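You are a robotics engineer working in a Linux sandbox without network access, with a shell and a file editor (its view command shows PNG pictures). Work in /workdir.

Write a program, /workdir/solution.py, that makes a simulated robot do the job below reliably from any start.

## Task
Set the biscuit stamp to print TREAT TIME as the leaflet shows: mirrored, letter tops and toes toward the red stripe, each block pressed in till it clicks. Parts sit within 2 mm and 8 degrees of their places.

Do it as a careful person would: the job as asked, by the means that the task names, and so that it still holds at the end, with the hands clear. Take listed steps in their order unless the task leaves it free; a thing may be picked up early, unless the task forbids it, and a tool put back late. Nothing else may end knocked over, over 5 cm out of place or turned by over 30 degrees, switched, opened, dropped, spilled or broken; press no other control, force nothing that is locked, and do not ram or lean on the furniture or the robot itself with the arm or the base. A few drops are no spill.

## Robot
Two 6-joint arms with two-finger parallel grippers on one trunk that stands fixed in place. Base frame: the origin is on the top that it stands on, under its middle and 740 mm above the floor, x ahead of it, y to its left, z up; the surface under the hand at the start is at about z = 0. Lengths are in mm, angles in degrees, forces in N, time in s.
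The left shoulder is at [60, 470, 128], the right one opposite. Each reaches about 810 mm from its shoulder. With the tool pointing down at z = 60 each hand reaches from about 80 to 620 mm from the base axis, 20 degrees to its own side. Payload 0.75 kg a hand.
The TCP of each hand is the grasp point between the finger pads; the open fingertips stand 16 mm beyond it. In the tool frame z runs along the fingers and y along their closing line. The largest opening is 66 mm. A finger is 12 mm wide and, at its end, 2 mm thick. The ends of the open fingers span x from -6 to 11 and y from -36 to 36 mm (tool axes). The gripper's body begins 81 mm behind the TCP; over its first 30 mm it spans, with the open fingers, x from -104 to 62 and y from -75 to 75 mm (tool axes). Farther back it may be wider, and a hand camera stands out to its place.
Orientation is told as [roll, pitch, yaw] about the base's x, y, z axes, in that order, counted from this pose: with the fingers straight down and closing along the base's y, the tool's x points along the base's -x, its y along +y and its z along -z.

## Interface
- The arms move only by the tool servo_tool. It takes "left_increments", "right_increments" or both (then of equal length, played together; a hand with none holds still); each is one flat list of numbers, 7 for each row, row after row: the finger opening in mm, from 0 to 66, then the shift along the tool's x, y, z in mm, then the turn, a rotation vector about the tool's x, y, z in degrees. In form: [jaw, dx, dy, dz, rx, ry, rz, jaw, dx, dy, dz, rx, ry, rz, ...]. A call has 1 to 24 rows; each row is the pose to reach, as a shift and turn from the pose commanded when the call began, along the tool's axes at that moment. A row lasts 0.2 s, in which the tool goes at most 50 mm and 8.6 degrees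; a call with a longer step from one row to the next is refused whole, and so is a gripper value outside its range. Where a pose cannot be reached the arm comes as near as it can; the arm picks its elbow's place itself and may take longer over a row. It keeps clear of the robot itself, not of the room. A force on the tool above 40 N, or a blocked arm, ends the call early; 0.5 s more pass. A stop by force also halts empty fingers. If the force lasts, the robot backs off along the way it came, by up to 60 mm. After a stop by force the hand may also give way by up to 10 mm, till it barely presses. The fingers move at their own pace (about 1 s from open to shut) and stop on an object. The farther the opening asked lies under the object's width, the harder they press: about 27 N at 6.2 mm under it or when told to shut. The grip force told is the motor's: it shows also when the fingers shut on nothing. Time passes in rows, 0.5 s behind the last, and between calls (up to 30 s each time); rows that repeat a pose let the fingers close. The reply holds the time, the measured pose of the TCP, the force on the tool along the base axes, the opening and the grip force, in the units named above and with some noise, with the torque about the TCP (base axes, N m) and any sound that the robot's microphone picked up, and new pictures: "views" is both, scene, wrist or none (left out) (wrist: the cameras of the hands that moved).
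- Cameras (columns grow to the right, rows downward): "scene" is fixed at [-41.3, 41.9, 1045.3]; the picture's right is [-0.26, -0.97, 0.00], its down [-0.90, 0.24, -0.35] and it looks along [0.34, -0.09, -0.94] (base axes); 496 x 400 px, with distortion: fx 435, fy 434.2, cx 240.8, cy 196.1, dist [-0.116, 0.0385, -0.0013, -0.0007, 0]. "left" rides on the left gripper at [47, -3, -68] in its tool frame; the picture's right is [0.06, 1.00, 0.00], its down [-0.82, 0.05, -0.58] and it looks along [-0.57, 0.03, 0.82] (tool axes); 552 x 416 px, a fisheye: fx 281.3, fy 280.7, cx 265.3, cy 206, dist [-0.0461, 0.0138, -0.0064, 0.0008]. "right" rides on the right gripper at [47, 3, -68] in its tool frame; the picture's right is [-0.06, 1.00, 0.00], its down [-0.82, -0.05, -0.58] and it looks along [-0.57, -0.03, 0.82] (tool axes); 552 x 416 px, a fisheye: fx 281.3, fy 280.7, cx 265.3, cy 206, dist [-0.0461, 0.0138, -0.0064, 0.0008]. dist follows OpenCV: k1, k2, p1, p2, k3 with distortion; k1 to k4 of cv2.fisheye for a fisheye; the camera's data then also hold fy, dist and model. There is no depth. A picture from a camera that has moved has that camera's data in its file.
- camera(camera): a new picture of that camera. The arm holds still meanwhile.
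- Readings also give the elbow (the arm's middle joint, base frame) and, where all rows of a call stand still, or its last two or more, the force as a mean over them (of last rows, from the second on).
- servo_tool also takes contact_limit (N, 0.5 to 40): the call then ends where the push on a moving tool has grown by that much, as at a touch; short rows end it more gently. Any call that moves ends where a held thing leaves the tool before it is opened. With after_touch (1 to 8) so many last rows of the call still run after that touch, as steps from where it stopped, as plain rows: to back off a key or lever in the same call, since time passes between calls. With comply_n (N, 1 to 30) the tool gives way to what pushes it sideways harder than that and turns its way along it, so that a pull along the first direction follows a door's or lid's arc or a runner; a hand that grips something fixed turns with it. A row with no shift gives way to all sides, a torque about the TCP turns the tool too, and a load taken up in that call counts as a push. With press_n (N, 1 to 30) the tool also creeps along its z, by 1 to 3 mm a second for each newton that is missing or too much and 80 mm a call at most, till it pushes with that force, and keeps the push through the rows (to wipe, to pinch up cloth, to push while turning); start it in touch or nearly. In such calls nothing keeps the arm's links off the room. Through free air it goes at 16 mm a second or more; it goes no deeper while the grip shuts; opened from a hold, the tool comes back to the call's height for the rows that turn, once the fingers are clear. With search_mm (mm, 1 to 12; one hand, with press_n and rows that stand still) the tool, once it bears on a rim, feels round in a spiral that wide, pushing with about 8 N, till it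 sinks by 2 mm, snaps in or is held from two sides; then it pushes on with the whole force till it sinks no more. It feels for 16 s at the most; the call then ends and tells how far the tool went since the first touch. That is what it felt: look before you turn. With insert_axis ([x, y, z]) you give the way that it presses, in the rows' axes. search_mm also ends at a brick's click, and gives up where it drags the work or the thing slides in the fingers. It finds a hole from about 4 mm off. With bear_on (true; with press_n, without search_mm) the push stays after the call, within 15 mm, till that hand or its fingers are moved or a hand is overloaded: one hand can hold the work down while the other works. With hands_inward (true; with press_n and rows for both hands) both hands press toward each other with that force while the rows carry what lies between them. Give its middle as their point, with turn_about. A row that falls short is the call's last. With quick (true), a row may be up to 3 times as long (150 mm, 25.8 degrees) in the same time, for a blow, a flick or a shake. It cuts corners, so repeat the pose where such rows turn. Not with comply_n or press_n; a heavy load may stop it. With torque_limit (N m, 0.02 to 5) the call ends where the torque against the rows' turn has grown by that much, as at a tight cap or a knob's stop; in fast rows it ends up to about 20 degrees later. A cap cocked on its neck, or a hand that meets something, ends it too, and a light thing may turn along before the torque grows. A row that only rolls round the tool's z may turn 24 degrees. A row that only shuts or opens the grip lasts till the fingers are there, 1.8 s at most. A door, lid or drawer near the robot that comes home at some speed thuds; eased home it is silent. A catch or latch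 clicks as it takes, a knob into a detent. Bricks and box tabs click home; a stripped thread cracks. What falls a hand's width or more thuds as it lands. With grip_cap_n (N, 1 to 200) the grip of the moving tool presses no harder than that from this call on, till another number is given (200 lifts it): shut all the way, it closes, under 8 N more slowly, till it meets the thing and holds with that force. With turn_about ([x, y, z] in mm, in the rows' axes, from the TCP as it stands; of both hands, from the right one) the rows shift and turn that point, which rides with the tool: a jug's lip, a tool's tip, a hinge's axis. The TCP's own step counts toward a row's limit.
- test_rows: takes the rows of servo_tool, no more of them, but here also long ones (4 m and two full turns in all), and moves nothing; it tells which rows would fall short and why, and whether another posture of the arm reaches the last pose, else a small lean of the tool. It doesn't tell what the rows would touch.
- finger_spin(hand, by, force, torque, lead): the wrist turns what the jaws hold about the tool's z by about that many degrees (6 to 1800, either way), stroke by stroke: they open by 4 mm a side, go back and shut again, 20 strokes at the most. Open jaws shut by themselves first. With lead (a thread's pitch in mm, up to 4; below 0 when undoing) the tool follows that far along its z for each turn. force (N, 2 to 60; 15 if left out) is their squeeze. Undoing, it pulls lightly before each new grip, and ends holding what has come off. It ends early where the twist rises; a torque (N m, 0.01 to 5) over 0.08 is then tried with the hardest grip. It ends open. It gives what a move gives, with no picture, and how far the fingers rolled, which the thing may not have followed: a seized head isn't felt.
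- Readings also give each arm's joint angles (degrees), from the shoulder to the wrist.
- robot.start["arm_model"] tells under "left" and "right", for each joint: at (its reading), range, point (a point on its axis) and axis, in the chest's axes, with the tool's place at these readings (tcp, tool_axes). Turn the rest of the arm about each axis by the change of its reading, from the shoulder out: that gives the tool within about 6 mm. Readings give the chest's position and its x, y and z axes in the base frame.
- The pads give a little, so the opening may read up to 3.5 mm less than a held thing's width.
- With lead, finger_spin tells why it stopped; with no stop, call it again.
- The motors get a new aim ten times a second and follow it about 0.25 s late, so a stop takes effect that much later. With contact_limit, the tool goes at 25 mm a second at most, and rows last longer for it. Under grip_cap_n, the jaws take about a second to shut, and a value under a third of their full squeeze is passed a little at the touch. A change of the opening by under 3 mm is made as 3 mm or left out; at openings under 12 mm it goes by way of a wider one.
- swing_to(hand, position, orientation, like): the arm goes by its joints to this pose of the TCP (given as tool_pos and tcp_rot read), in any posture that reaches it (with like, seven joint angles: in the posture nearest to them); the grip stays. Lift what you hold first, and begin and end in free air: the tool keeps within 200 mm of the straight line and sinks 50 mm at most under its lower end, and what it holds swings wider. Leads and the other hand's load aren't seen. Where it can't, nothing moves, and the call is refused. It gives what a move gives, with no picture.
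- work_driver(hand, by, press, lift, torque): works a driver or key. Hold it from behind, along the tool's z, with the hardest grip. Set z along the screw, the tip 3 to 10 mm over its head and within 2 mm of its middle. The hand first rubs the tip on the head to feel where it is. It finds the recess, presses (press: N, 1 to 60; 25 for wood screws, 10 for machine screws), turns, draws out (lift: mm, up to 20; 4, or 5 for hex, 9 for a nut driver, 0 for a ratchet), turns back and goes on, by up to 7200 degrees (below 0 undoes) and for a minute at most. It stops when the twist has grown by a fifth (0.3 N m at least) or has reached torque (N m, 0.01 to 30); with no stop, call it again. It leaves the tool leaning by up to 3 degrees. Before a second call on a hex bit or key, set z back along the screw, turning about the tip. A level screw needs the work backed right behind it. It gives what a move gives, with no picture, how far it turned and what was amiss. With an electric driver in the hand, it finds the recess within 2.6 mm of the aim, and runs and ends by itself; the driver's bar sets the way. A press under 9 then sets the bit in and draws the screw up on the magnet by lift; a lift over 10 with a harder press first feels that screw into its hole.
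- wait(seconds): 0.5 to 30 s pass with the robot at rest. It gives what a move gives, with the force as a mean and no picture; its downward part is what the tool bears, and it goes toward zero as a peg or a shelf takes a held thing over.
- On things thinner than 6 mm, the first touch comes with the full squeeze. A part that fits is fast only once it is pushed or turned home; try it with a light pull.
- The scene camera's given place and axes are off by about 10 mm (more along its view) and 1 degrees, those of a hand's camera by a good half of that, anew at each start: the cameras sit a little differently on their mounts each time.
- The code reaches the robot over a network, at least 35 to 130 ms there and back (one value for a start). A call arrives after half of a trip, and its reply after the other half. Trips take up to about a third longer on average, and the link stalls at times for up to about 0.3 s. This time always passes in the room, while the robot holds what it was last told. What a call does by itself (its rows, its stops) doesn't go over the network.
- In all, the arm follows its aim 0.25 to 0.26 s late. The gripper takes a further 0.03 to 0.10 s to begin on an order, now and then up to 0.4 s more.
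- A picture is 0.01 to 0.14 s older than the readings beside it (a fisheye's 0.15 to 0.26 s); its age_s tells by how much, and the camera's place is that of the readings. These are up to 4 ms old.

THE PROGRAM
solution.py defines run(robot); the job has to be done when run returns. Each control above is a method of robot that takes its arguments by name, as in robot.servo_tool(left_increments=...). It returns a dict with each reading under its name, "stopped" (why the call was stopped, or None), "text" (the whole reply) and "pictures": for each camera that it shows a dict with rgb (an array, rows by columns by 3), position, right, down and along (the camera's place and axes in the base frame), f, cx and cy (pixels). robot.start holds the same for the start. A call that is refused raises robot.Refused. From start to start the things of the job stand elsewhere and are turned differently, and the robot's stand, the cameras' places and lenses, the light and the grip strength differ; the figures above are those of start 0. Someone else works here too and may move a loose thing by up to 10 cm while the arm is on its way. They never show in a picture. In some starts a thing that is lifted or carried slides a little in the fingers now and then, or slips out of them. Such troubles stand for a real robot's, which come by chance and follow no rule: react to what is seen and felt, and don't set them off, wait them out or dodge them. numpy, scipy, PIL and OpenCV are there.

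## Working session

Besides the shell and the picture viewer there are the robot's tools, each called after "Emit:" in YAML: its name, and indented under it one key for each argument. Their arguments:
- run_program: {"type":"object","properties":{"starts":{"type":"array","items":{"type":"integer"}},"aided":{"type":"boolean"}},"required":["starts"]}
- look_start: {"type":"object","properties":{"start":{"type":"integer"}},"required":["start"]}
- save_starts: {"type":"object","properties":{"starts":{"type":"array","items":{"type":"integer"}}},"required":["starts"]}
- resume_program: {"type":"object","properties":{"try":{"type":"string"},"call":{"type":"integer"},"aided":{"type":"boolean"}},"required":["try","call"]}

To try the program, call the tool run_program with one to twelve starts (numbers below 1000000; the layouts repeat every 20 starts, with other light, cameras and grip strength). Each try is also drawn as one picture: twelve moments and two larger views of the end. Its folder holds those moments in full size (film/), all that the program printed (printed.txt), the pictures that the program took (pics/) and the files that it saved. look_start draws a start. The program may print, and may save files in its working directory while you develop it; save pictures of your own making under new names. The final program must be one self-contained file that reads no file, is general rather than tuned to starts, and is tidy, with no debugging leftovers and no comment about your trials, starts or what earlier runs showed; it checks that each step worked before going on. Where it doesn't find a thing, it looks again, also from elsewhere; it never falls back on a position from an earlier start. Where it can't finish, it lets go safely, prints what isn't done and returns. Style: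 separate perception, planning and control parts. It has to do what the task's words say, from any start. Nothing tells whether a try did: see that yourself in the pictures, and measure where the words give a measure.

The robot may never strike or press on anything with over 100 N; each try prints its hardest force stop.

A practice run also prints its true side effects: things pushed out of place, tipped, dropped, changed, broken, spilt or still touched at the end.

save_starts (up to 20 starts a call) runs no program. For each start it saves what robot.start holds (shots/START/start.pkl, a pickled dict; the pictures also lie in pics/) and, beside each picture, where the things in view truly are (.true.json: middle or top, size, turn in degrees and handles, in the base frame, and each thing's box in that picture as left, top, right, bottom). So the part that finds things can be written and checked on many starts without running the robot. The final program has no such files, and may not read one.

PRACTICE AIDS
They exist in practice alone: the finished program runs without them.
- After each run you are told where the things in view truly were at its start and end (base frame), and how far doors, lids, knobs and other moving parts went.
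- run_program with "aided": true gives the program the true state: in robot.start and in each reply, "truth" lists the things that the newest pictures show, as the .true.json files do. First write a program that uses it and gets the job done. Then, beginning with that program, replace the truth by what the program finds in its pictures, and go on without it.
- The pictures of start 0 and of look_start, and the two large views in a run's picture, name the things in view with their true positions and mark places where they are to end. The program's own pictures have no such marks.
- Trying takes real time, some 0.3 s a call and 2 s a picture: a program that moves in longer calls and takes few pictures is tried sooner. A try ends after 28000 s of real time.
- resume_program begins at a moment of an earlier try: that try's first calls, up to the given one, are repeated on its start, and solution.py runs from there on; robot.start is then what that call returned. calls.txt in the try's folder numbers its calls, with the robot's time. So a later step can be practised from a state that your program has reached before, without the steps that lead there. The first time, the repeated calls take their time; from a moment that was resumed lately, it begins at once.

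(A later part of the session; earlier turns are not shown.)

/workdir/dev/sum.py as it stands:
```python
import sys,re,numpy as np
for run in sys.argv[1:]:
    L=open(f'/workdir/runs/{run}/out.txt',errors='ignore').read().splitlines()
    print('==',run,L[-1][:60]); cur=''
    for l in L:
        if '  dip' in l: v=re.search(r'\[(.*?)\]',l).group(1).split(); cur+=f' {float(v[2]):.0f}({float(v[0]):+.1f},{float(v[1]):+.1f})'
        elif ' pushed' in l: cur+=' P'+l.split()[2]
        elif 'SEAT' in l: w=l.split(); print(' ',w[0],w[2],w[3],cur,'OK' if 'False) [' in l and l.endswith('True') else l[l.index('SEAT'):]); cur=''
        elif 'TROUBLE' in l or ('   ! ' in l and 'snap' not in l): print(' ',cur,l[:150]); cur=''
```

```bash
cd /workdir && cat src/l_job.py
```

```text
# =============================================================================
# The job
# =============================================================================

# Views of the bar for the calibration, for the right arm: offset from its middle, yaw and lean.
CALIBRATION_VIEWS = (((0, -40, 170), 0, 0), ((0, -40, 120), 45, 0), ((0, -40, 100), 90, 0), ((0, -100, 90), 90, 0),
                     ((-20, -90, 150), -30, 0), ((-20, -60, 140), -80, 0), ((-60, -100, 110), 0, -20), ((20, -60, 130), 0, 30))
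MAX_STEPS, MAX_SEARCHES, MAX_ATTEMPTS, MAX_DIPS = 300, 6, 12, 10


class Job:
    def __init__(self, robot):
        self.robot = robot
        self.arms = [Arm(robot, hand) for hand in ("left", "right")]
        self.world = World([arm.kinematics.shoulder for arm in self.arms])
        self.unparked = list(self.arms)
        self.grasp = self.held = None
        self.clicked, self.unpressed = set(), set()
        self.searches, self.bar_checked = 0, False

    # ---- getting about ----

    def travel(self, arm, posture, jaw):
        """Take an arm to a posture along a clear way, if need be through its rest; its jaws stay shut on a block."""
        hold, jaw = (self.grasp.hold, 0) if self.grasp and self.grasp.arm is arm else (None, jaw)
        for _ in range(3):
            paths = (route(self.world, arm.kinematics, arm.true_joints, goal, max(jaw, arm.opening), hold)
                     for goal in (posture, arm.rest))
            path = next((path for path in paths if path is not None), None)
            if path is None:
                raise Trouble(f"there is no clear way for the {arm.hand} arm")
            if not arm.follow(path, jaw):
                raise Trouble(f"the {arm.hand} arm was stopped on its way")
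            if np.abs(arm.true_joints - posture).max() < 2.5:
                return
        raise Trouble(f"the {arm.hand} arm didn't arrive")

    def park(self, arm):
        if arm in self.unparked:
            self.travel(arm, arm.rest, OPEN)
            self.unparked.remove(arm)

    def go(self, arm, posture, jaw=OPEN):
        """Travel, once the other arm is out of the way."""
        for other in self.arms:
            if other is not arm:
                self.park(other)
        self.unparked = [arm]
        self.travel(arm, posture, jaw)

    # ---- looking ----

    def scene_picture(self):
        for arm in self.arms:
            self.park(arm)
        return Picture(self.robot.camera(camera="scene")["pictures"]["scene"])

    def find_bar(self):
        """Find the bar from afar, then calibrate both arms on close views of it."""
        for place in self.places_from_afar():
            self.world.bar = self.world.board = place
            if all(self.calibrate_arm(arm) for arm in self.arms):
                return
        raise Trouble("the stamp bar wasn't found")

    def places_from_afar(self):
        """Likely poses of the bar in a new picture of the scene camera."""
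        picture = self.scene_picture()
        middle = inverse(picture.frame) @ level_pose(260, 0, 0)
        for place in bar_places(picture, middle, (200, 200), np.arange(-180, 180, 4), 3):
            yield picture.frame @ place

    def find_bar_again(self):
        """Look at the whole bar from above: where it was, else where the scene camera has it."""
        world = self.world
        for place in itertools.chain([world.bar], self.places_from_afar()):
            for arm, posture in itertools.islice(viewpoints(world, self.arms, place[:3, 3], 80), 1):
                self.go(arm, posture)
                picture = arm.look()
                fit = fit_bar(picture, inverse(picture.frame) @ place, world.filled, self.load_in(picture, arm), 60)
                trace("bar", picture, fit, world.bar)
                if fit.rating > 80:
                    bar = picture.frame @ fit.frame
                    world.bar = level_pose(*bar[:2, 3], heading(bar[:3, 0]))
                    return
        raise Trouble("the stamp bar wasn't found again")

    def load_in(self, picture, arm):
        """The pose, in the camera's frame, of the block that this arm holds, if any."""
        return inverse(picture.frame) @ picture.tool @ self.grasp.hold if self.grasp and self.grasp.arm is arm else None

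    def calibrate_arm(self, arm):
        world, calibration, pictures = self.world, arm.calibration, []
        calibration.views = []
        for offset, yaw, lean in CALIBRATION_VIEWS:
            position = world.bar[:3, 3] * [1, 1, 0] + np.array(offset) * [1, -arm.side, 1]
            posture = arm.kinematics.posture(tool_pose(position, -arm.side * yaw, lean))
            if arm.kinematics.room(posture) < 3 or world.clearance(arm.kinematics, posture, OPEN)[0] < 12:
                continue
            self.go(arm, posture)
            if not pictures:
                calibration.seen_mount = find_mounts([arm.look()], arm.opening, arm.told_mount)[0]
            picture = arm.look()
            pictures.append(picture)
            fit = fit_bar(picture, inverse(picture.frame) @ world.bar, rough=25 if calibration.views else 70, free=True)
            trace("calview", arm.hand, untwist(inverse(world.bar) @ picture.frame @ fit.frame), fit.support, fit.count)
            if fit.support > 0.7:
                calibration.add(picture.joints, fit)
                world.bar = world.board = calibrate([other.calibration for other in self.arms], world.bar)
        if len(calibration.views) < 4:
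            return False
        calibration.seen_mount = min(find_mounts(pictures, arm.opening, arm.told_mount),
                                     key=lambda mount: calibration.misfit(mount, world.bar))
        trace("misfit", calibration.misfit(calibration.seen_mount, world.bar))
        world.bar = world.board = calibrate([other.calibration for other in self.arms], world.bar)
        trace("cal", arm.hand, calibration.values, world.bar[:3, 3], heading(world.bar[:3, 0]))
        return True

    def survey(self):
        """Look over the board and the table round it for blocks; each time from other places."""
        world, spread = self.world, np.random.default_rng(self.searches)
        for arm in sorted(self.arms, key=lambda arm: arm not in self.unparked):
            for x, y in ((-60, 90), (100, 90), (100, 270), (-60, 270)):
                place = world.board[:3, 3] + [x, y * arm.side, -20] + min(self.searches, 3) * spread.uniform(-30, 30, 3) * [1, 1, 0]
                for _, posture in itertools.islice(viewpoints(world, [arm], place, 140), 1):
                    self.go(arm, posture)
                    note_spots(world, arm.look(), 450)
        if self.searches:
            note_spots(world, self.scene_picture(), 1400)
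        self.searches += 1

    def inspect(self, block):
        """Take a close look at a place where there may be a block; each time from another side."""
        world = self.world
        for arm, posture in viewpoints(world, self.arms, block.position):
            tool = arm.kinematics.forward(posture)
            if all(angle_between(tool, earlier) > 50 for earlier in block.views):
                block.views.append(tool)
                self.go(arm, posture)
                picture = arm.look()
                note_blocks(world, picture, 220)
                if block.sure or block.sighted is picture and len(block.views) < 4:
                    return
                break
        if block in world.blocks:
            world.blocks.remove(block)

    def look_at_load(self):
        """Measure how the block sits in the fingers, unless its glyph shows that it hasn't moved; returns the picture."""
        grasp, block = self.grasp, self.held
        picture = grasp.arm.look()
        if grasp.arm.opening < 10:
            raise Trouble("a block slipped out of the fingers")

        def mark():
            return block.glyph and find_mark(picture, self.load_in(picture, grasp.arm), block.glyph, picture.beyond_lens)

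        now = mark()
        trace("mark", now, grasp.mark)
        if now is None or grasp.mark is None or np.linalg.norm(now - grasp.mark) > 1.0:
            fit = fit_held(picture, grasp.hold)
            trace("held", picture, fit, grasp.hold)
            if fit.support > (0.55 if rest_of(picture.tool @ fit.frame) == "upright" else 0.78):
                grasp.hold = fit.frame
        block.frame = picture.tool @ grasp.hold
        note_glyph(picture, block, picture.beyond_lens)
        grasp.hold = inverse(picture.tool) @ block.frame
        grasp.mark = mark()
        return picture

    def look_at_bar(self, arm, picture):
        """The bar's pose as a close picture has it; None if it doesn't show where it was."""
        world = self.world
        fit = fit_bar(picture, inverse(picture.frame) @ world.bar, world.filled, self.load_in(picture, arm))
        trace("bar", picture, fit, world.bar)
        bar = picture.frame @ fit.frame
        change = untwist(inverse(world.bar) @ bar) * [1, 1, 0, 0, 0, 1]
        if fit.rating < 25 or np.linalg.norm(change[:2]) > 5 or abs(change[5]) > 2:
            return None
        world.bar = world.bar @ twist(0.4 * change)
        return bar

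    # ---- handling ----

    def pick(self, block, grasp):
        """Look at the block from just above, and take it if the plan still holds."""
        world, arm = self.world, grasp.arm
        planned = grasp.tool(block.frame)
        block.attempts += 1
        block.missed.append(planned)
        self.go(arm, arm.kinematics.posture(shifted(planned, HOVER * Z)), grasp.opening)
        picture = arm.look()
        confirm_block(picture, block)
        note_blocks(world, picture, 170)
        grasp = block.sure and block in world.blocks and renew_grasp(world, block, grasp, planned)
        if not grasp:
            return
        target = grasp.tool(block.frame)
        if arm.line(shifted(target, 18 * Z), 8):
            arm.settle(shifted(target, 18 * Z), (grasp.opening - grasp.width) / 4.5, 3)
        if not arm.line(target, 8):
            raise Trouble("the fingers met something on their way down")
        arm.settle(target, 1.2, 3)
        trace("at", arm, target)
        if distance(arm.tool, target) > 4:
            block.doubt()
            raise Trouble("the fingers didn't get round the block")
        arm.grip(0)
        trace("at", arm, target)
        if abs(arm.opening - grasp.width + 1.2) > 2.8:
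            block.doubt()
            arm.grip(grasp.opening)
            raise Trouble("the fingers didn't close on the block")
        grasp.hold = shifted(grasp.hold, ((inverse(arm.tool) @ block.frame)[:3, 3] - grasp.hold[:3, 3]) * [1, 0, 1])
        world.blocks.remove(block)
        self.grasp, self.held, block.missed = grasp, block, []
        if not arm.lift():
            raise Trouble("the block couldn't be lifted")

    def put_away(self):
        """Put the held block into its pocket if it can go there, else set it down."""
        grasp, block = self.grasp, self.held
        grasp.tries += 1
        self.look_at_load()
        pocket = block.glyph and grasp.tries <= 3 and plan_pocket(self.world, grasp, block.glyph)
        if pocket:
            self.insert(*pocket)
        elif grasp.tries <= 8:
            self.set_down()
        else:
            self.lay_down()

    def set_down(self):
        world, grasp, block, arm = self.world, self.grasp, self.held, self.grasp.arm
        plan = plan_set_down(world, self.arms, grasp, block, arm.tool)
        if plan is None:
            raise Trouble("there is no place to set a block down")
        trace("setdown", plan)
        hold = grasp.hold
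        self.go(arm, arm.kinematics.posture(shifted(plan.tool, HOVER * Z)))
        picture = self.look_at_load()
        cover_block(picture, picture.hidden, inverse(picture.frame) @ block.frame, 6)
        note_blocks(world, picture, 170)
        target = shifted(plan.tool, (lowest_point(plan.tool @ hold) - lowest_point(plan.tool @ grasp.hold)) * Z)
        if tilt(target @ grasp.hold) > tilt(target @ hold) + 4 or not has_room(world, grasp, target, None)[0] \
                or any(distance(other.frame, plan.frame) < 35 for other in world.blocks):
            return
        if not (arm.line(shifted(target, 10 * Z), 8) and arm.line(target, 5, touching=True)) or distance(arm.tool, target) > 5:
            world.blocks.append(Block(plan.frame))
            raise Trouble("the block met something on its way down")
        trace("at", arm, target)
        resting = levelled(arm.tool @ grasp.hold)
        block.frame = pose(np.r_[resting[:2, 3], plan.frame[2, 3]], resting[:3, :3])
        world.blocks.append(block)
        self.let_go()

    def let_go(self):
        arm, opening = self.grasp.arm, self.grasp.opening
        self.grasp = self.held = None
        arm.grip(opening)
        if not arm.lift():
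            raise Trouble("the hand couldn't be drawn back")

    def insert(self, index, place):
        """Bring the held block over its pocket, look, lower it in and press it home."""
        world, grasp, block, arm = self.world, self.grasp, self.held, self.grasp.arm
        self.go(arm, arm.kinematics.posture(shifted(grasp.tool(world.bar @ place), ABOVE_SEAT * Z)))
        hold = grasp.hold
        bar = self.look_at_bar(arm, self.look_at_load())
        if bar is None and not self.bar_checked:
            self.find_bar_again()
            self.bar_checked = True
            return
        bar, self.bar_checked = world.bar if bar is None else bar, False
        if block.glyph != ROW[index] or block.readings < 2 or angle_between(hold, grasp.hold) > 10 \
                or not plan_pocket(world, grasp, block.glyph):
            return
        target = grasp.tool(pose((bar @ place)[:3, 3], turn(heading(bar[:3, 0]) * Z) @ place[:3, :3]))
        self.lower_into_pocket(arm, target, [side * bar[:3, 0] for side in (-1, 1) if index + side in world.filled])
        if self.press_in(arm):
            self.clicked.add(index)
        else:
            self.look_at_load()
            if block.position[2] > (bar @ place)[2, 3] + 4:
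                raise Trouble("the block slid in the fingers and didn't go into its pocket")
            self.unpressed.add(index)
        world.filled.add(index)
        self.let_go()
        self.check_seat(arm, index)

    @staticmethod
    def lower_into_pocket(arm, target, neighbours):
        """Pass the neighbours' heads, then the pocket's rim; a block that stops on either is lifted and aimed anew."""
        search, arm.clicked = PocketSearch(target), False
        arm.settle(shifted(target, 27 * Z), 1.0, 3)
        past_heads = not neighbours
        for _ in range(MAX_DIPS):
            if past_heads:
                free = arm.dip(shifted(search.best(), 7 * Z), 3, 8)
            else:
                free = arm.dip(shifted(search.best(), 15 * Z - 0.8 * sum(neighbours)), 3.5, 5.5)
            trace("dip", arm, target)
            if free and not arm.clicked and 3.3 < arm.tool[2, 3] - target[2, 3] < 5.8:
                free = arm.push(12)
                arm.relax()
                trace("dip", arm, target)
            height = arm.tool[2, 3] - target[2, 3]
            if arm.clicked or free and height < 3.3:
                return
            if not free:
                break
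            if past_heads or height > 12.3:
                search.missed(arm.tool, (1.2, 9.0) if height > 12.3 else (0.8, 0.8))
            past_heads = height <= 12.3
        raise Trouble("the block didn't go into its pocket")

    @staticmethod
    def press_in(arm):
        """Push harder and harder until it clicks; returns whether it did."""
        for force in (14, 22, 30, 38, 46):
            if arm.clicked or not arm.push(force):
                break
            trace("pushed", force, arm.force, arm.tool[:3, 3], arm.clicked)
        arm.relax()
        return arm.clicked

    def check_seat(self, arm, index):
        """See from above that the right block stands in a pocket; returns the bar's pose, unless it is empty."""
        world, picture = self.world, arm.look()
        bar = self.look_at_bar(arm, picture)
        bar = world.bar if bar is None else bar
        found = read_glyph(picture, inverse(picture.frame) @ bar @ seat(index), play=2.0)
        trace("seat", picture, bar @ seat(index), index, found, index not in self.unpressed)
        if found is None and index in self.unpressed:
            world.filled.remove(index)
            self.unpressed.remove(index)
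            self.clicked.discard(index)
            world.blocks.append(Block(world.bar @ seat(index)))
            raise Trouble("a block isn't in its pocket")
        if found not in (None, (ROW[index], False)):
            self.clicked.discard(index)
        return bar

    def press_home(self, index):
        """Press with the shut fingers on a block that may not be fast."""
        arm, tool = plan_press(self.world, self.arms, index)
        self.go(arm, arm.kinematics.posture(shifted(self.world.bar @ tool, 15 * Z)), 40)
        top = self.check_seat(arm, index) @ tool
        arm.grip(0)
        arm.line(shifted(top, 5 * Z), 5)
        arm.settle(shifted(top, 5 * Z), 0.8, 3)
        arm.clicked = False
        arm.line(top, 5, touching=True)
        if self.press_in(arm):
            self.clicked.add(index)
        self.unpressed.remove(index)
        arm.lift()

    def recover(self):
        """After trouble: get the hand up, and note a block that it has lost."""
        for arm in self.unparked:
            if arm.tool[2, 3] < 150 and arm.kinematics.room(arm.kinematics.posture(shifted(arm.tool, HOVER * Z))) > 0:
                arm.lift()
        if self.grasp:
            arm = self.grasp.arm
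            lost = Block(pose(np.r_[(arm.tool @ self.grasp.hold)[:2, 3], 22]))
            arm.grip(0)
            if arm.opening < 10:
                self.world.blocks.append(lost)
                self.grasp = self.held = None

    # ---- the whole ----

    def step(self):
        """Do the next thing; returns False when there is nothing left to do or to try."""
        world = self.world
        if any(arm.popped for arm in self.arms):
            self.unpressed |= world.filled
            for arm in self.arms:
                arm.popped = False
        sure = [block for block in world.blocks if block.sure]
        doubtful = [block for block in world.blocks if not block.sure]
        if self.held:
            self.put_away()
        elif self.unpressed:
            self.press_home(min(self.unpressed))
        elif len(world.filled) == len(ROW):
            return False
        elif doubtful:
            here = self.unparked[0].tool if self.unparked else world.bar
            self.inspect(min(doubtful, key=lambda block: distance(block.frame, here)))
        elif plan := plan_grasp(world, self.arms, [block for block in sure if block.attempts < MAX_ATTEMPTS]):
            trace("plan", *plan)
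            self.pick(*plan)
        elif self.searches < MAX_SEARCHES:
            self.survey()
        else:
            return False
        return True

    def work(self):
        for _ in range(MAX_STEPS):
            trace("state", self)
            try:
                if not self.step():
                    return
            except Trouble as trouble:
                trace("TROUBLE", trouble)
                print(f"Trying again: {trouble}.")
                self.recover()

    def finish(self):
        """Let go of what is still held, get both hands clear and tell what isn't done."""
        for action in [self.lay_down] * bool(self.held) + [lambda arm=arm: self.park(arm) for arm in self.arms]:
            try:
                action()
            except (Trouble, self.robot.Refused) as trouble:
                print(f"While clearing up: {trouble}.")
        done = self.clicked - self.unpressed
        left = [f"{index + 1} ({glyph})" for index, glyph in enumerate(ROW) if index not in done]
        print("Not done: the right block hasn't clicked into pocket " + ", ".join(left) + "." if left else "The stamp is set.")

    def lay_down(self):
        """Lower the held block straight down till it bears on something, and let go."""
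        arm = self.grasp.arm
        for _ in range(40):
            goal = shifted(arm.tool, -6 * Z)
            if not arm.line(goal, 6, touching=True) or arm.tool[2, 3] > goal[2, 3] + 4.5:
                break
        self.world.blocks.append(Block(pose((arm.tool @ self.grasp.hold)[:3, 3])))
        self.let_go()


def run(robot):
    job = Job(robot)
    trace("start", robot.start)
    try:
        job.find_bar()
        job.work()
    except (Trouble, robot.Refused) as trouble:
        print(f"Giving up: {trouble}.")
    job.finish()
```

Emit:
run_program:
  starts: [6,9,0,12,13,14,15,16]

```text
start 6: the program ran to its end; ended at 1462 s after 872 calls; force stops 0; side effects: none; picture: runs/019_start6/film.png
truly, at the start (base frame, mm): type block middle [361.0, -62.0, 21.0], turned -60.0 degrees; type block middle [297.0, 17.0, 21.0], turned 46.0 degrees; type block middle [364.0, -210.0, 21.0], turned 79.0 degrees; type block middle [343.0, 34.0, 21.0], turned -38.0 degrees; type block middle [121.0, 343.0, 21.0], turned 144.0 degrees; type block middle [81.0, -137.0, 21.0], turned 137.0 degrees; type block middle [126.0, 15.0, 21.0], turned 166.0 degrees; type block middle [110.0, -73.0, 21.0], turned -80.0 degrees; type block middle [226.0, -281.0, 21.0], turned 145.0 degrees; type block middle [334.0, 206.0, 21.0], turned 12.0 degrees; type block middle [315.0, -168.0, 21.0], turned -26.0 degrees; type block middle [263.0, 216.0, 21.0], turned -79.0 degrees; stamp leaflet middle [568.0, -112.0, 133.0], turned -93.0 degrees; stamp parts board middle [235.0, 30.0, 10.0], turned -90.0 degrees; stamp bar middle [183.0, 30.0, 28.0], turned -90.0 degrees; carton leaflet middle [581.0, 360.0, 133.0], turned 90.0 degrees
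truly, at the end (base frame, mm): type block middle [182.0, -70.0, 49.0], turned -91.0 degrees; type block middle [182.0, 110.0, 49.0], turned -90.0 degrees; type block middle [182.0, 92.0, 49.0], turned -90.0 degrees; type block middle [182.0, 74.0, 49.0], turned -90.0 degrees; type block middle [182.0, -52.0, 49.0], turned -90.0 degrees; type block middle [182.0, 38.0, 49.0], turned 89.0 degrees; type block middle [182.0, 56.0, 49.0], turned -91.0 degrees; type block middle [182.0, 2.0, 49.0], turned -91.0 degrees; type block middle [182.0, -16.0, 49.0], turned -90.0 degrees; type block middle [182.0, -34.0, 49.0], turned -90.0 degrees; type block middle [182.0, 20.0, 49.0], turned -90.0 degrees; type block middle [182.0, 128.0, 49.0], turned -91.0 degrees; carton leaflet middle [581.0, 360.0, 133.0], turned 90.0 degrees
The stamp is set.

start 9: the program ran to its end; ended at 963 s after 611 calls; force stops 0; side effects: none; picture: runs/019_start9/film.png
truly, at the start (base frame, mm): type block middle [315.0, -144.0, 21.0], turned 49.0 degrees; type block middle [324.0, 26.0, 21.0], turned -166.0 degrees; type block middle [257.0, -384.0, 21.0], turned -75.0 degrees; type block middle [402.0, 4.0, 21.0], turned -80.0 degrees; type block middle [182.0, 115.0, 21.0], turned 72.0 degrees; type block middle [186.0, -407.0, 12.0], turned -93.0 degrees; type block middle [151.0, 172.0, 21.0], turned -125.0 degrees; type block middle [182.0, 61.0, 21.0], turned -2.0 degrees; type block middle [317.0, -345.0, 21.0], turned -127.0 degrees; type block middle [306.0, -19.0, 21.0], turned -56.0 degrees; type block middle [358.0, -119.0, 21.0], turned 134.0 degrees; type block middle [383.0, -56.0, 21.0], turned -110.0 degrees; stamp bar middle [233.0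, -70.0, 28.0], turned -90.0 degrees; stamp parts board middle [285.0, -70.0, 10.0], turned -90.0 degrees; stamp leaflet middle [578.0, -274.0, 133.0], turned -92.0 degrees; carton leaflet middle [631.0, 260.0, 133.0], turned 90.0 degrees
truly, at the end (base frame, mm): type block middle [232.0, -170.0, 49.0], turned -90.0 degrees; type block middle [233.0, 10.0, 49.0], turned -90.0 degrees; type block middle [233.0, -8.0, 49.0], turned -91.0 degrees; type block middle [233.0, -26.0, 49.0], turned -90.0 degrees; type block middle [232.0, -80.0, 49.0], turned -91.0 degrees; type block middle [233.0, -62.0, 49.0], turned -91.0 degrees; type block middle [233.0, -44.0, 49.0], turned -90.0 degrees; type block middle [232.0, -98.0, 49.0], turned -90.0 degrees; type block middle [232.0, -116.0, 49.0], turned -90.0 degrees; type block middle [232.0, -134.0, 49.0], turned -90.0 degrees; type block middle [232.0, -152.0, 49.0], turned -90.0 degrees; type block middle [233.0, 28.0, 49.0], turned -90.0 degrees; stamp leaflet middle [578.0, -274.0, 133.0], turned -92.0 degrees; stamp bar middle [232.0, -71.0, 28.0], turned -90.0 degrees
The stamp is set.

start 0: the program ran to its end; ended at 1047 s after 659 calls; force stops 0; side effects: none; picture: runs/019_start0/film.png
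truly, at the start (base frame, mm): type block middle [446.0, -52.0, 21.0], turned -149.0 degrees; type block middle [403.0, 10.0, 21.0], turned 113.0 degrees; type block middle [394.0, -268.0, 21.0], turned 1.0 degrees; type block middle [367.0, 103.0, 21.0], turned 33.0 degrees; type block middle [180.0, 254.0, 21.0], turned 111.0 degrees; type block middle [200.0, -301.0, 21.0], turned -86.0 degrees; type block middle [201.0, -91.0, 21.0], turned -170.0 degrees; type block middle [150.0, -158.0, 12.0], turned -176.0 degrees; type block middle [330.0, -329.0, 21.0], turned -27.0 degrees; type block middle [418.0, 92.0, 21.0], turned 159.0 degrees; type block middle [434.0, -153.0, 21.0], turned 45.0 degrees; type block middle [344.0, -29.0, 21.0], turned 177.0 degrees; stamp bar middle [283.0, -20.0, 28.0], turned -90.0 degrees; stamp parts board middle [335.0, -20.0, 10.0], turned -90.0 degrees; stamp leaflet middle [625.0, -243.0, 133.0], turned -88.0 degrees; carton leaflet middle [681.0, 310.0, 133.0], turned 90.0 degrees
truly, at the end (base frame, mm): type block middle [283.0, -120.0, 49.0], turned -90.0 degrees; type block middle [283.0, -66.0, 49.0], turned -90.0 degrees; type block middle [282.0, 42.0, 49.0], turned -90.0 degrees; type block middle [282.0, 24.0, 49.0], turned 90.0 degrees; type block middle [283.0, -30.0, 49.0], turned -90.0 degrees; type block middle [282.0, -12.0, 49.0], turned -90.0 degrees; type block middle [283.0, -102.0, 49.0], turned -90.0 degrees; type block middle [283.0, -48.0, 49.0], turned -90.0 degrees; type block middle [282.0, 60.0, 49.0], turned -90.0 degrees; type block middle [283.0, -84.0, 49.0], turned -90.0 degrees; type block middle [282.0, 6.0, 49.0], turned -90.0 degrees; type block middle [282.0, 78.0, 49.0], turned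 -90.0 degrees
The stamp is set.

start 12: the program ran to its end; ended at 1129 s after 710 calls; force stops 0; side effects: none; picture: runs/019_start12/film.png
truly, at the start (base frame, mm): type block middle [392.0, -160.0, 21.0], turned -166.0 degrees; type block middle [407.0, -55.0, 21.0], turned -164.0 degrees; type block middle [247.0, -287.0, 21.0], turned -97.0 degrees; type block middle [282.0, 195.0, 21.0], turned -105.0 degrees; type block middle [125.0, 239.0, 21.0], turned 156.0 degrees; type block middle [138.0, 56.0, 21.0], turned -86.0 degrees; type block middle [169.0, 144.0, 21.0], turned -161.0 degrees; type block middle [150.0, -245.0, 21.0], turned 84.0 degrees; type block middle [376.0, -226.0, 21.0], turned -45.0 degrees; type block middle [329.0, 156.0, 21.0], turned 107.0 degrees; type block middle [393.0, -113.0, 21.0], turned -155.0 degrees; type block middle [413.0, 29.0, 21.0], turned 124.0 degrees; stamp bar middle [233.0, 30.0, 28.0], turned -90.0 degrees; stamp parts board middle [285.0, 30.0, 10.0], turned -90.0 degrees; carton leaflet middle [631.0, 360.0, 133.0], turned 90.0 degrees; stamp leaflet middle [592.0, -168.0, 133.0], turned -97.0 degrees
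truly, at the end (base frame, mm): type block middle [232.0, 130.0, 49.0], turned -90.0 degrees; type block middle [232.0, 112.0, 49.0], turned -90.0 degrees; type block middle [232.0, 94.0, 49.0], turned -90.0 degrees; type block middle [232.0, 76.0, 49.0], turned -91.0 degrees; type block middle [232.0, 22.0, 49.0], turned -90.0 degrees; type block middle [232.0, 40.0, 49.0], turned -90.0 degrees; type block middle [232.0, 58.0, 49.0], turned -90.0 degrees; type block middle [232.0, 4.0, 49.0], turned -90.0 degrees; type block middle [232.0, -14.0, 49.0], turned -90.0 degrees; type block middle [232.0, -32.0, 49.0], turned -90.0 degrees; type block middle [232.0, -50.0, 49.0], turned -90.0 degrees; type block middle [232.0, -68.0, 49.0], turned -90.0 degrees
The stamp is set.

start 13: the program ran to its end; ended at 1693 s after 1141 calls; force stops 12, the hardest at 45 N; side effects: none; picture: runs/019_start13/film.png
truly, at the start (base frame, mm): type block middle [418.0, -154.0, 21.0], turned -168.0 degrees; type block middle [303.0, -187.0, 21.0], turned 146.0 degrees; type block middle [335.0, -369.0, 21.0], turned -170.0 degrees; type block middle [257.0, 90.0, 21.0], turned 30.0 degrees; type block middle [212.0, 161.0, 21.0], turned 8.0 degrees; type block middle [105.0, -172.0, 9.0], turned 105.0 degrees; type block middle [102.0, 173.0, 12.0], turned 153.0 degrees; type block middle [170.0, -56.0, 21.0], turned 40.0 degrees; type block middle [399.0, -316.0, 21.0], turned -56.0 degrees; type block middle [317.0, -71.0, 21.0], turned -1.0 degrees; type block middle [369.0, -111.0, 21.0], turned -180.0 degrees; type block middle [383.0, 99.0, 21.0], turned -130.0 degrees; stamp bar middle [233.0, -70.0, 28.0], turned -90.0 degrees; stamp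 parts board middle [285.0, -70.0, 10.0], turned -90.0 degrees; stamp leaflet middle [596.0, -257.0, 133.0], turned -83.0 degrees; carton leaflet middle [631.0, 260.0, 133.0], turned 90.0 degrees
truly, at the end (base frame, mm): type block middle [232.0, -170.0, 49.0], turned -90.0 degrees; type block middle [232.0, -116.0, 49.0], turned -91.0 degrees; type block middle [232.0, -8.0, 49.0], turned -90.0 degrees; type block middle [232.0, -26.0, 49.0], turned 90.0 degrees; type block middle [233.0, -44.0, 49.0], turned -90.0 degrees; type block middle [234.0, -59.0, 71.0], turned -9.0 degrees; type block middle [233.0, -74.0, 52.0], turned -125.0 degrees; type block middle [232.0, -98.0, 49.0], turned -91.0 degrees; type block middle [232.0, 10.0, 49.0], turned -90.0 degrees; type block middle [232.0, -134.0, 49.0], turned -90.0 degrees; type block middle [232.0, -152.0, 49.0], turned -90.0 degrees; type block middle [232.0, 28.0, 49.0], turned -90.0 degrees; stamp bar middle [232.0, -71.0, 28.0], turned -90.0 degrees; stamp leaflet middle [596.0, -257.0, 133.0], turned -83.0 degrees
truly, parts that move: brown carton front top flap turns from 90 (shut) to 0 (open) degrees: 0 at the start, 0 to 0 on the way, 0 at the end
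Trying again: the block didn't go into its pocket.
Trying again: the block didn't go into its pocket.
Trying again: the block slid in the fingers and didn't go into its pocket.
Trying again: a block isn't in its pocket.
Trying again: a block isn't in its pocket.
Trying again: a block isn't in its pocket.
Not done: the right block hasn't clicked into pocket 5 (T), 6 (bone), 7 (T).

start 14: the program ran to its end; ended at 1127 s after 723 calls; force stops 0; side effects: none; picture: runs/019_start14/film.png
truly, at the start (base frame, mm): type block middle [344.0, -111.0, 21.0], turned 34.0 degrees; type block middle [418.0, 20.0, 21.0], turned 50.0 degrees; type block middle [422.0, -299.0, 21.0], turned 108.0 degrees; type block middle [400.0, 152.0, 21.0], turned 0.0 degrees; type block middle [191.0, 247.0, 21.0], turned -62.0 degrees; type block middle [207.0, 77.0, 21.0], turned -79.0 degrees; type block middle [221.0, 27.0, 21.0], turned 113.0 degrees; type block middle [228.0, -151.0, 21.0], turned -125.0 degrees; type block middle [331.0, -318.0, 21.0], turned 151.0 degrees; type block middle [353.0, 39.0, 21.0], turned -123.0 degrees; type block middle [357.0, -29.0, 21.0], turned -60.0 degrees; type block middle [362.0, 88.0, 21.0], turned 127.0 degrees; stamp bar middle [283.0, -20.0, 28.0], turned -90.0 degrees; stamp parts board middle [335.0, -20.0, 10.0], turned -90.0 degrees; stamp leaflet middle [640.0, -200.0, 133.0], turned -82.0 degrees; carton leaflet middle [681.0, 310.0, 133.0], turned 90.0 degrees
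truly, at the end (base frame, mm): type block middle [282.0, -119.0, 49.0], turned -90.0 degrees; type block middle [283.0, 61.0, 49.0], turned -90.0 degrees; type block middle [283.0, 43.0, 49.0], turned -90.0 degrees; type block middle [283.0, 25.0, 49.0], turned 90.0 degrees; type block middle [283.0, 7.0, 49.0], turned -90.0 degrees; type block middle [283.0, -11.0, 49.0], turned 90.0 degrees; type block middle [283.0, -101.0, 49.0], turned -90.0 degrees; type block middle [283.0, -47.0, 49.0], turned -90.0 degrees; type block middle [283.0, -65.0, 49.0], turned -90.0 degrees; type block middle [283.0, -83.0, 49.0], turned -90.0 degrees; type block middle [283.0, -29.0, 49.0], turned -90.0 degrees; type block middle [283.0, 79.0, 49.0], turned -90.0 degrees
The stamp is set.

start 15: the program ran to its end; ended at 893 s after 587 calls; force stops 0; side effects: none; picture: runs/019_start15/film.png
truly, at the start (base frame, mm): type block middle [334.0, -217.0, 21.0], turned -46.0 degrees; type block middle [255.0, -4.0, 21.0], turned 105.0 degrees; type block middle [294.0, -325.0, 21.0], turned -32.0 degrees; type block middle [304.0, 8.0, 21.0], turned 42.0 degrees; type block middle [124.0, 86.0, 21.0], turned -3.0 degrees; type block middle [81.0, -148.0, 21.0], turned 88.0 degrees; type block middle [104.0, 170.0, 21.0], turned 123.0 degrees; type block middle [76.0, -291.0, 21.0], turned 140.0 degrees; type block middle [215.0, -273.0, 21.0], turned -71.0 degrees; type block middle [271.0, -183.0, 21.0], turned -58.0 degrees; type block middle [259.0, -58.0, 21.0], turned -41.0 degrees; type block middle [301.0, -98.0, 21.0], turned -78.0 degrees; stamp parts board middle [235.0, -20.0, 10.0], turned -90.0 degrees; stamp bar middle [183.0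, -20.0, 28.0], turned -90.0 degrees; stamp leaflet middle [551.0, -148.0, 133.0], turned -88.0 degrees; carton leaflet middle [581.0, 310.0, 133.0], turned 90.0 degrees
truly, at the end (base frame, mm): type block middle [183.0, -120.0, 49.0], turned -90.0 degrees; type block middle [182.0, -66.0, 49.0], turned -90.0 degrees; type block middle [182.0, 42.0, 49.0], turned -90.0 degrees; type block middle [182.0, 24.0, 49.0], turned -90.0 degrees; type block middle [182.0, 6.0, 49.0], turned -90.0 degrees; type block middle [182.0, -12.0, 49.0], turned 90.0 degrees; type block middle [182.0, -30.0, 49.0], turned -89.0 degrees; type block middle [182.0, -48.0, 49.0], turned -90.0 degrees; type block middle [182.0, 60.0, 49.0], turned -90.0 degrees; type block middle [182.0, -84.0, 49.0], turned -90.0 degrees; type block middle [183.0, -102.0, 49.0], turned -90.0 degrees; type block middle [182.0, 78.0, 49.0], turned -90.0 degrees; carton leaflet middle [581.0, 310.0, 133.0], turned 90.0 degrees
The stamp is set.

start 16: the program ran to its end; ended at 1091 s after 669 calls; force stops 0; side effects: none; picture: runs/019_start16/film.png
truly, at the start (base frame, mm): type block middle [400.0, -179.0, 21.0], turned 124.0 degrees; type block middle [334.0, -33.0, 21.0], turned -171.0 degrees; type block middle [355.0, -386.0, 21.0], turned -82.0 degrees; type block middle [307.0, 100.0, 21.0], turned 92.0 degrees; type block middle [158.0, 160.0, 21.0], turned -17.0 degrees; type block middle [186.0, -264.0, 21.0], turned 113.0 degrees; type block middle [182.0, -90.0, 21.0], turned 77.0 degrees; type block middle [174.0, 1.0, 21.0], turned -87.0 degrees; type block middle [408.0, -301.0, 21.0], turned -125.0 degrees; type block middle [391.0, 139.0,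 21.0], turned -35.0 degrees; type block middle [321.0, -145.0, 21.0], turned -165.0 degrees; type block middle [390.0, 20.0, 21.0], turned 104.0 degrees; stamp leaflet middle [592.0, -229.0, 133.0], turned -96.0 degrees; stamp parts board middle [285.0, -70.0, 10.0], turned -90.0 degrees; stamp bar middle [233.0, -70.0, 28.0], turned -90.0 degrees; carton leaflet middle [631.0, 260.0, 133.0], turned 90.0 degrees
truly, at the end (base frame, mm): type block middle [232.0, -170.0, 49.0], turned -91.0 degrees; type block middle [232.0, 10.0, 49.0], turned -90.0 degrees; type block middle [232.0, -8.0, 49.0], turned -90.0 degrees; type block middle [232.0, -26.0, 49.0], turned 90.0 degrees; type block middle [232.0, -44.0, 49.0], turned -90.0 degrees; type block middle [232.0, -62.0, 49.0], turned 90.0 degrees; type block middle [232.0, -80.0, 49.0], turned -90.0 degrees; type block middle [232.0, -98.0, 49.0], turned -90.0 degrees; type block middle [232.0, -116.0, 49.0], turned -90.0 degrees; type block middle [232.0, -134.0, 49.0], turned -90.0 degrees; type block middle [232.0, -152.0, 49.0], turned -90.0 degrees; type block middle [232.0, 28.0, 49.0], turned -89.0 degrees; stamp bar middle [232.0, -71.0, 28.0], turned -90.0 degrees
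Trying again: the block met something on its way down.
Trying again: the block met something on its way down.
The stamp is set.
```

```bash
cd /workdir && python dev/sum.py runs/019_start13 runs/019_start6 runs/019_start16 2>&1 | head -90; grep -n "PLAN\|SETDOWN\|SEAT\|TROUBLE\|misfit" runs/019_start13/out.txt | cut -c1-220 | head -100
```

```text
Traceback (most recent call last):
  File "/workdir/dev/sum.py", line 3, in <module>
    L=open(f'/workdir/runs/{run}/out.txt',errors='ignore').read().splitlines()
      ~~~~^^^^^^^^^^^^^^^^^^^^^^^^^^^^^^^^^^^^^^^^^^^^^^^^
FileNotFoundError: [Errno 2] No such file or directory: '/workdir/runs/runs/019_start13/out.txt'
9:41 misfit 0.51
19:78 misfit 0.34
49:143 PLAN right flat None [ 303.02 -184.99   21.3 ] width 24.0 lean -40 yaw -213 att 0 cramped 0
57:155  SETDOWN upright [ 311.79 -147.04   26.5 ] lean 40 yaw -200 onward True cost 67.87
63:166 PLAN right upright E [ 313.46 -146.49   26.5 ] width 24.0 lean 0 yaw -200 att 1 cramped 0
80:199 SEAT 8 E ('E', False) [(0.99, 'E', 0), (0.54, 'R', 0)] clicked True
82:199 PLAN right flat None [ 398.9  -310.27   21.31] width 24.0 lean -40 yaw -56 att 0 cramped 0
91:210  SETDOWN upright [ 312.35 -207.04   26.5 ] lean 40 yaw -40 onward True cost 75.37
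98:221 PLAN right upright E [ 310.84 -206.57   26.5 ] width 24.0 lean 0 yaw -40 att 1 cramped 0
114:250 SEAT 1 E ('E', False) [(0.99, 'E', 0), (0.54, 'R', 0)] clicked True
116:250 PLAN left flat None [205.87 162.83  20.67] width 24.0 lean -40 yaw 8 att 0 cramped 0
125:267  SETDOWN upright [174.37 111.69  26.5 ] lean 40 yaw 0 onward True cost 69.61
131:278 PLAN left upright T [172.65 111.24  26.5 ] width 24.0 lean 0 yaw 0 att 1 cramped 0
147:308 SEAT 4 T ('T', False) [(0.99, 'T', 0), (0.81, 'I', 0)] clicked True
149:308 PLAN right flat None [166.5  -55.68  20.63] width 24.0 lean -48 yaw 41 att 0 cramped 0
158:328  SETDOWN upright [ 146.42 -108.58   26.5 ] lean 40 yaw 0 onward True cost 50.05
166:337  SETDOWN upright [ 146.42 -108.58   26.5 ] lean 40 yaw 0 onward True cost 37.45
172:344 PLAN right upright A [ 145.94 -107.2    26.5 ] width 24.0 lean 0 yaw 0 att 1 cramped 0
191:379 SEAT 7 A ('A', False) [(0.98, 'A', 0), (0.37, 'paw', 1)] clicked True
193:379 PLAN left flat None [312.74 -67.82  20.56] width 24.0 lean 32 yaw -181 att 0 cramped 0
199:398  SETDOWN upright [310.67 -27.05  26.5 ] lean -48 yaw -140 onward True cost 63.68
204:409 PLAN left upright None [309.86 -27.01  26.5 ] width 24.0 lean 0 yaw -140 att 1 cramped 0
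208:413 PLAN right upright R [312.18 -25.02  27.04] width 24.0 lean 0 yaw 40 att 2 cramped 0
243:486 TROUBLE the block didn't go into its pocket
279:566 TROUBLE the block didn't go into its pocket
298:591 TROUBLE the block slid in the fingers and didn't go into its pocket
302:595  SETDOWN upright [311.04 -67.05  26.5 ] lean 17 yaw -80 onward True cost 32.2
308:612 SEAT 1 E ('E', False) [(0.99, 'E', 0), (0.55, 'R', 0)] clicked False
315:628 SEAT 4 T ('T', False) [(0.99, 'T', 0), (0.8, 'I', 0)] clicked False
321:651 SEAT 7 A ('A', False) [(0.97, 'A', 0), (0.38, 'paw', 1)] clicked False
327:664 SEAT 8 E ('E', False) [(0.99, 'E', 0), (0.52, 'R', 0)] clicked False
331:672 PLAN right upright R [311.3  -66.22  26.5 ] width 24.0 lean 0 yaw -261 att 3 cramped 0
349:699 SEAT 9 R ('R', False) [(0.96, 'R', 0), (0.56, 'M', 1)] clicked True
351:699 PLAN right flat None [ 338.08 -365.28   21.54] width 24.0 lean 0 yaw 10 att 0 cramped 0
357:711  SETDOWN flat [ 313.47 -327.03   20.5 ] lean 0 yaw 20 onward True cost 1043.02
361:718 PLAN right flat None [ 313.84 -327.12   20.5 ] width 24.0 lean 32 yaw 20 att 1 cramped 0
367:728  SETDOWN upright [ 327.35 -206.9    26.5 ] lean -48 yaw -60 onward True cost 83.97
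371:739 PLAN right upright None [ 327.83 -206.47   26.5 ] width 24.0 lean 0 yaw -60 att 2 cramped 0
390:776 SEAT 2 M ('M', False) [(0.96, 'M', 0), (0.66, 'M', 1)] clicked True
392:776 PLAN left flat None [380.29 104.03  20.81] width 24.0 lean 0 yaw -129 att 0 cramped 0
398:793  SETDOWN flat [339.92  53.23  20.5 ] lean 1 yaw -140 onward True cost 1034.63
402:800 PLAN left flat None [339.8   55.01  20.5 ] width 24.0 lean -40 yaw -140 att 1 cramped 0
410:812  SETDOWN upright [310.49  -7.05  26.5 ] lean 40 yaw -180 onward True cost 68.28
416:823 PLAN left upright paw [312.22  -6.87  26.5 ] width 24.0 lean 0 yaw -180 att 2 cramped 0
435:857 SEAT 0 paw ('paw', False) [(0.99, 'paw', 0), (0.41, 'bone', 0)] clicked True
437:857 PLAN left on edge None [ 96.78 172.26  12.05] width 17.0 lean 0 yaw -116 att 0 cramped 0
443:867  SETDOWN on edge [144.19 131.41  24.  ] lean 0 yaw -100 onward True cost 1039.39
448:876 PLAN left on edge None [144.13 131.26  24.  ] width 17.0 lean 32 yaw -100 att 1 cramped 0
455:887  SETDOWN upright [159.56  91.55  26.5 ] lean -48 yaw -140 onward True cost 79.16
459:898 PLAN left upright None [157.02  90.51  26.5 ] width 24.0 lean 0 yaw -230 att 2 cramped 0
465:903 PLAN left upright T [159.88  93.39  26.97] width 24.0 lean 0 yaw -50 att 3 cramped 0
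500:983 SEAT 6 T None [(0.44, 'T', 0), (0.43, 'E', 1)] clicked False
501:983 TROUBLE a block isn't in its pocket
504:994 PLAN right flat None [ 368.73 -107.64   20.86] width 24.0 lean 0 yaw -180 att 0 cramped 0
510:1004  SETDOWN flat [326.23 -86.9   20.5 ] lean 0 yaw -180 onward True cost 1025.53
514:1011 PLAN right flat None [325.83 -86.77  20.5 ] width 24.0 lean -40 yaw -181 att 1 cramped 0
522:1022  SETDOWN upright [311.04 -67.05  26.5 ] lean 40 yaw -180 onward True cost 64.21
527:1033 PLAN right upright T [311.41 -66.66  26.5 ] width 24.0 lean 0 yaw -180 att 2 cramped 0
546:1074 SEAT 10 T ('T', False) [(0.98, 'T', 0), (0.81, 'I', 0)] clicked True
548:1074 PLAN left flat None [252.28  91.82  21.37] width 24.0 lean 0 yaw -149 att 0 cramped 0
554:1090  SETDOWN flat [264.37 112.53  20.5 ] lean 0 yaw -140 onward True cost 1032.34
559:1098 PLAN left flat None [263.58 112.35  20.5 ] width 24.0 lean 32 yaw -140 att 1 cramped 0
565:1108  SETDOWN upright [279.37 112.67  26.5 ] lean -48 yaw -160 onward True cost 68.56
569:1118 PLAN left upright None [278.81 111.3   26.5 ] width 24.0 lean 0 yaw -160 att 2 cramped 0
592:1165 SEAT 3 I ('I', False) [(0.99, 'I', 0), (0.85, 'T', 1)] clicked True
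594:1165 PLAN right flat None [ 418.42 -149.96   20.61] width 24.0 lean -20 yaw 13 att 0 cramped 0
600:1184  SETDOWN flat [ 311.42 -107.04   20.5 ] lean -10 yaw 0 onward True cost 1035.51
604:1188  SETDOWN flat [311.23 -87.04  20.5 ] lean -20 yaw 0 onward True cost 1027.99
608:1196 PLAN right flat None [312.24 -85.98  20.5 ] width 24.0 lean -40 yaw -180 att 1 cramped 0
616:1211  SETDOWN upright [311.04 -67.05  26.5 ] lean 40 yaw -180 onward True cost 63.27
621:1222 PLAN right upright paw [312.68 -66.81  26.5 ] width 24.0 lean 0 yaw -180 att 2 cramped 0
640:1261 SEAT 11 paw ('paw', False) [(0.99, 'paw', 0), (0.41, 'paw', 1)] clicked True
642:1261 PLAN right flat None [ 104.13 -172.91    8.38] width 25.0 lean -20 yaw 0 att 0 cramped 0
651:1274  SETDOWN flat [ 146.61 -128.58   20.5 ] lean -20 yaw -60 onward True cost 1036.25
655:1283 PLAN right flat None [ 147.27 -126.28   20.5 ] width 24.0 lean -40 yaw 29 att 1 cramped 0
665:1296  SETDOWN upright [ 146.42 -108.58   26.5 ] lean 40 yaw 0 onward True cost 63.59
671:1307 PLAN right upright bone [ 145.77 -108.42   26.5 ] width 24.0 lean 0 yaw 0 att 2 cramped 0
694:1350 SEAT 5 bone None [(0.6, 'I', 0), (0.59, 'T', 0)] clicked True
697:1353 SEAT 0 paw ('paw', False) [(0.98, 'paw', 0), (0.39, 'bone', 0)] clicked False
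703:1368 SEAT 1 E ('E', False) [(0.97, 'E', 0), (0.55, 'R', 0)] clicked False
710:1384 SEAT 2 M ('M', False) [(0.97, 'M', 0), (0.68, 'M', 1)] clicked False
716:1399 SEAT 3 I ('I', False) [(0.98, 'I', 0), (0.84, 'T', 1)] clicked False
723:1416 SEAT 4 T None [(0.41, 'paw', 1), (0.39, 'I', 0)] clicked False
724:1416 TROUBLE a block isn't in its pocket
727:1419 SEAT 5 bone None [(0.47, 'I', 0), (0.45, 'A', 0)] clicked False
728:1419 TROUBLE a block isn't in its pocket
731:1422 SEAT 7 A ('A', False) [(0.97, 'A', 0), (0.37, 'paw', 1)] clicked False
737:1435 SEAT 8 E ('E', False) [(0.98, 'E', 0), (0.56, 'R', 0)] clicked False
744:1449 SEAT 9 R ('R', False) [(0.97, 'R', 0), (0.57, 'M', 1)] clicked False
750:1461 SEAT 10 T ('T', False) [(0.98, 'T', 0), (0.83, 'I', 0)] clicked False
757:1476 SEAT 11 paw ('paw', False) [(0.99, 'paw', 0), (0.38, 'bone', 0)] clicked False
```

View /workdir/runs/019_start13/film.png

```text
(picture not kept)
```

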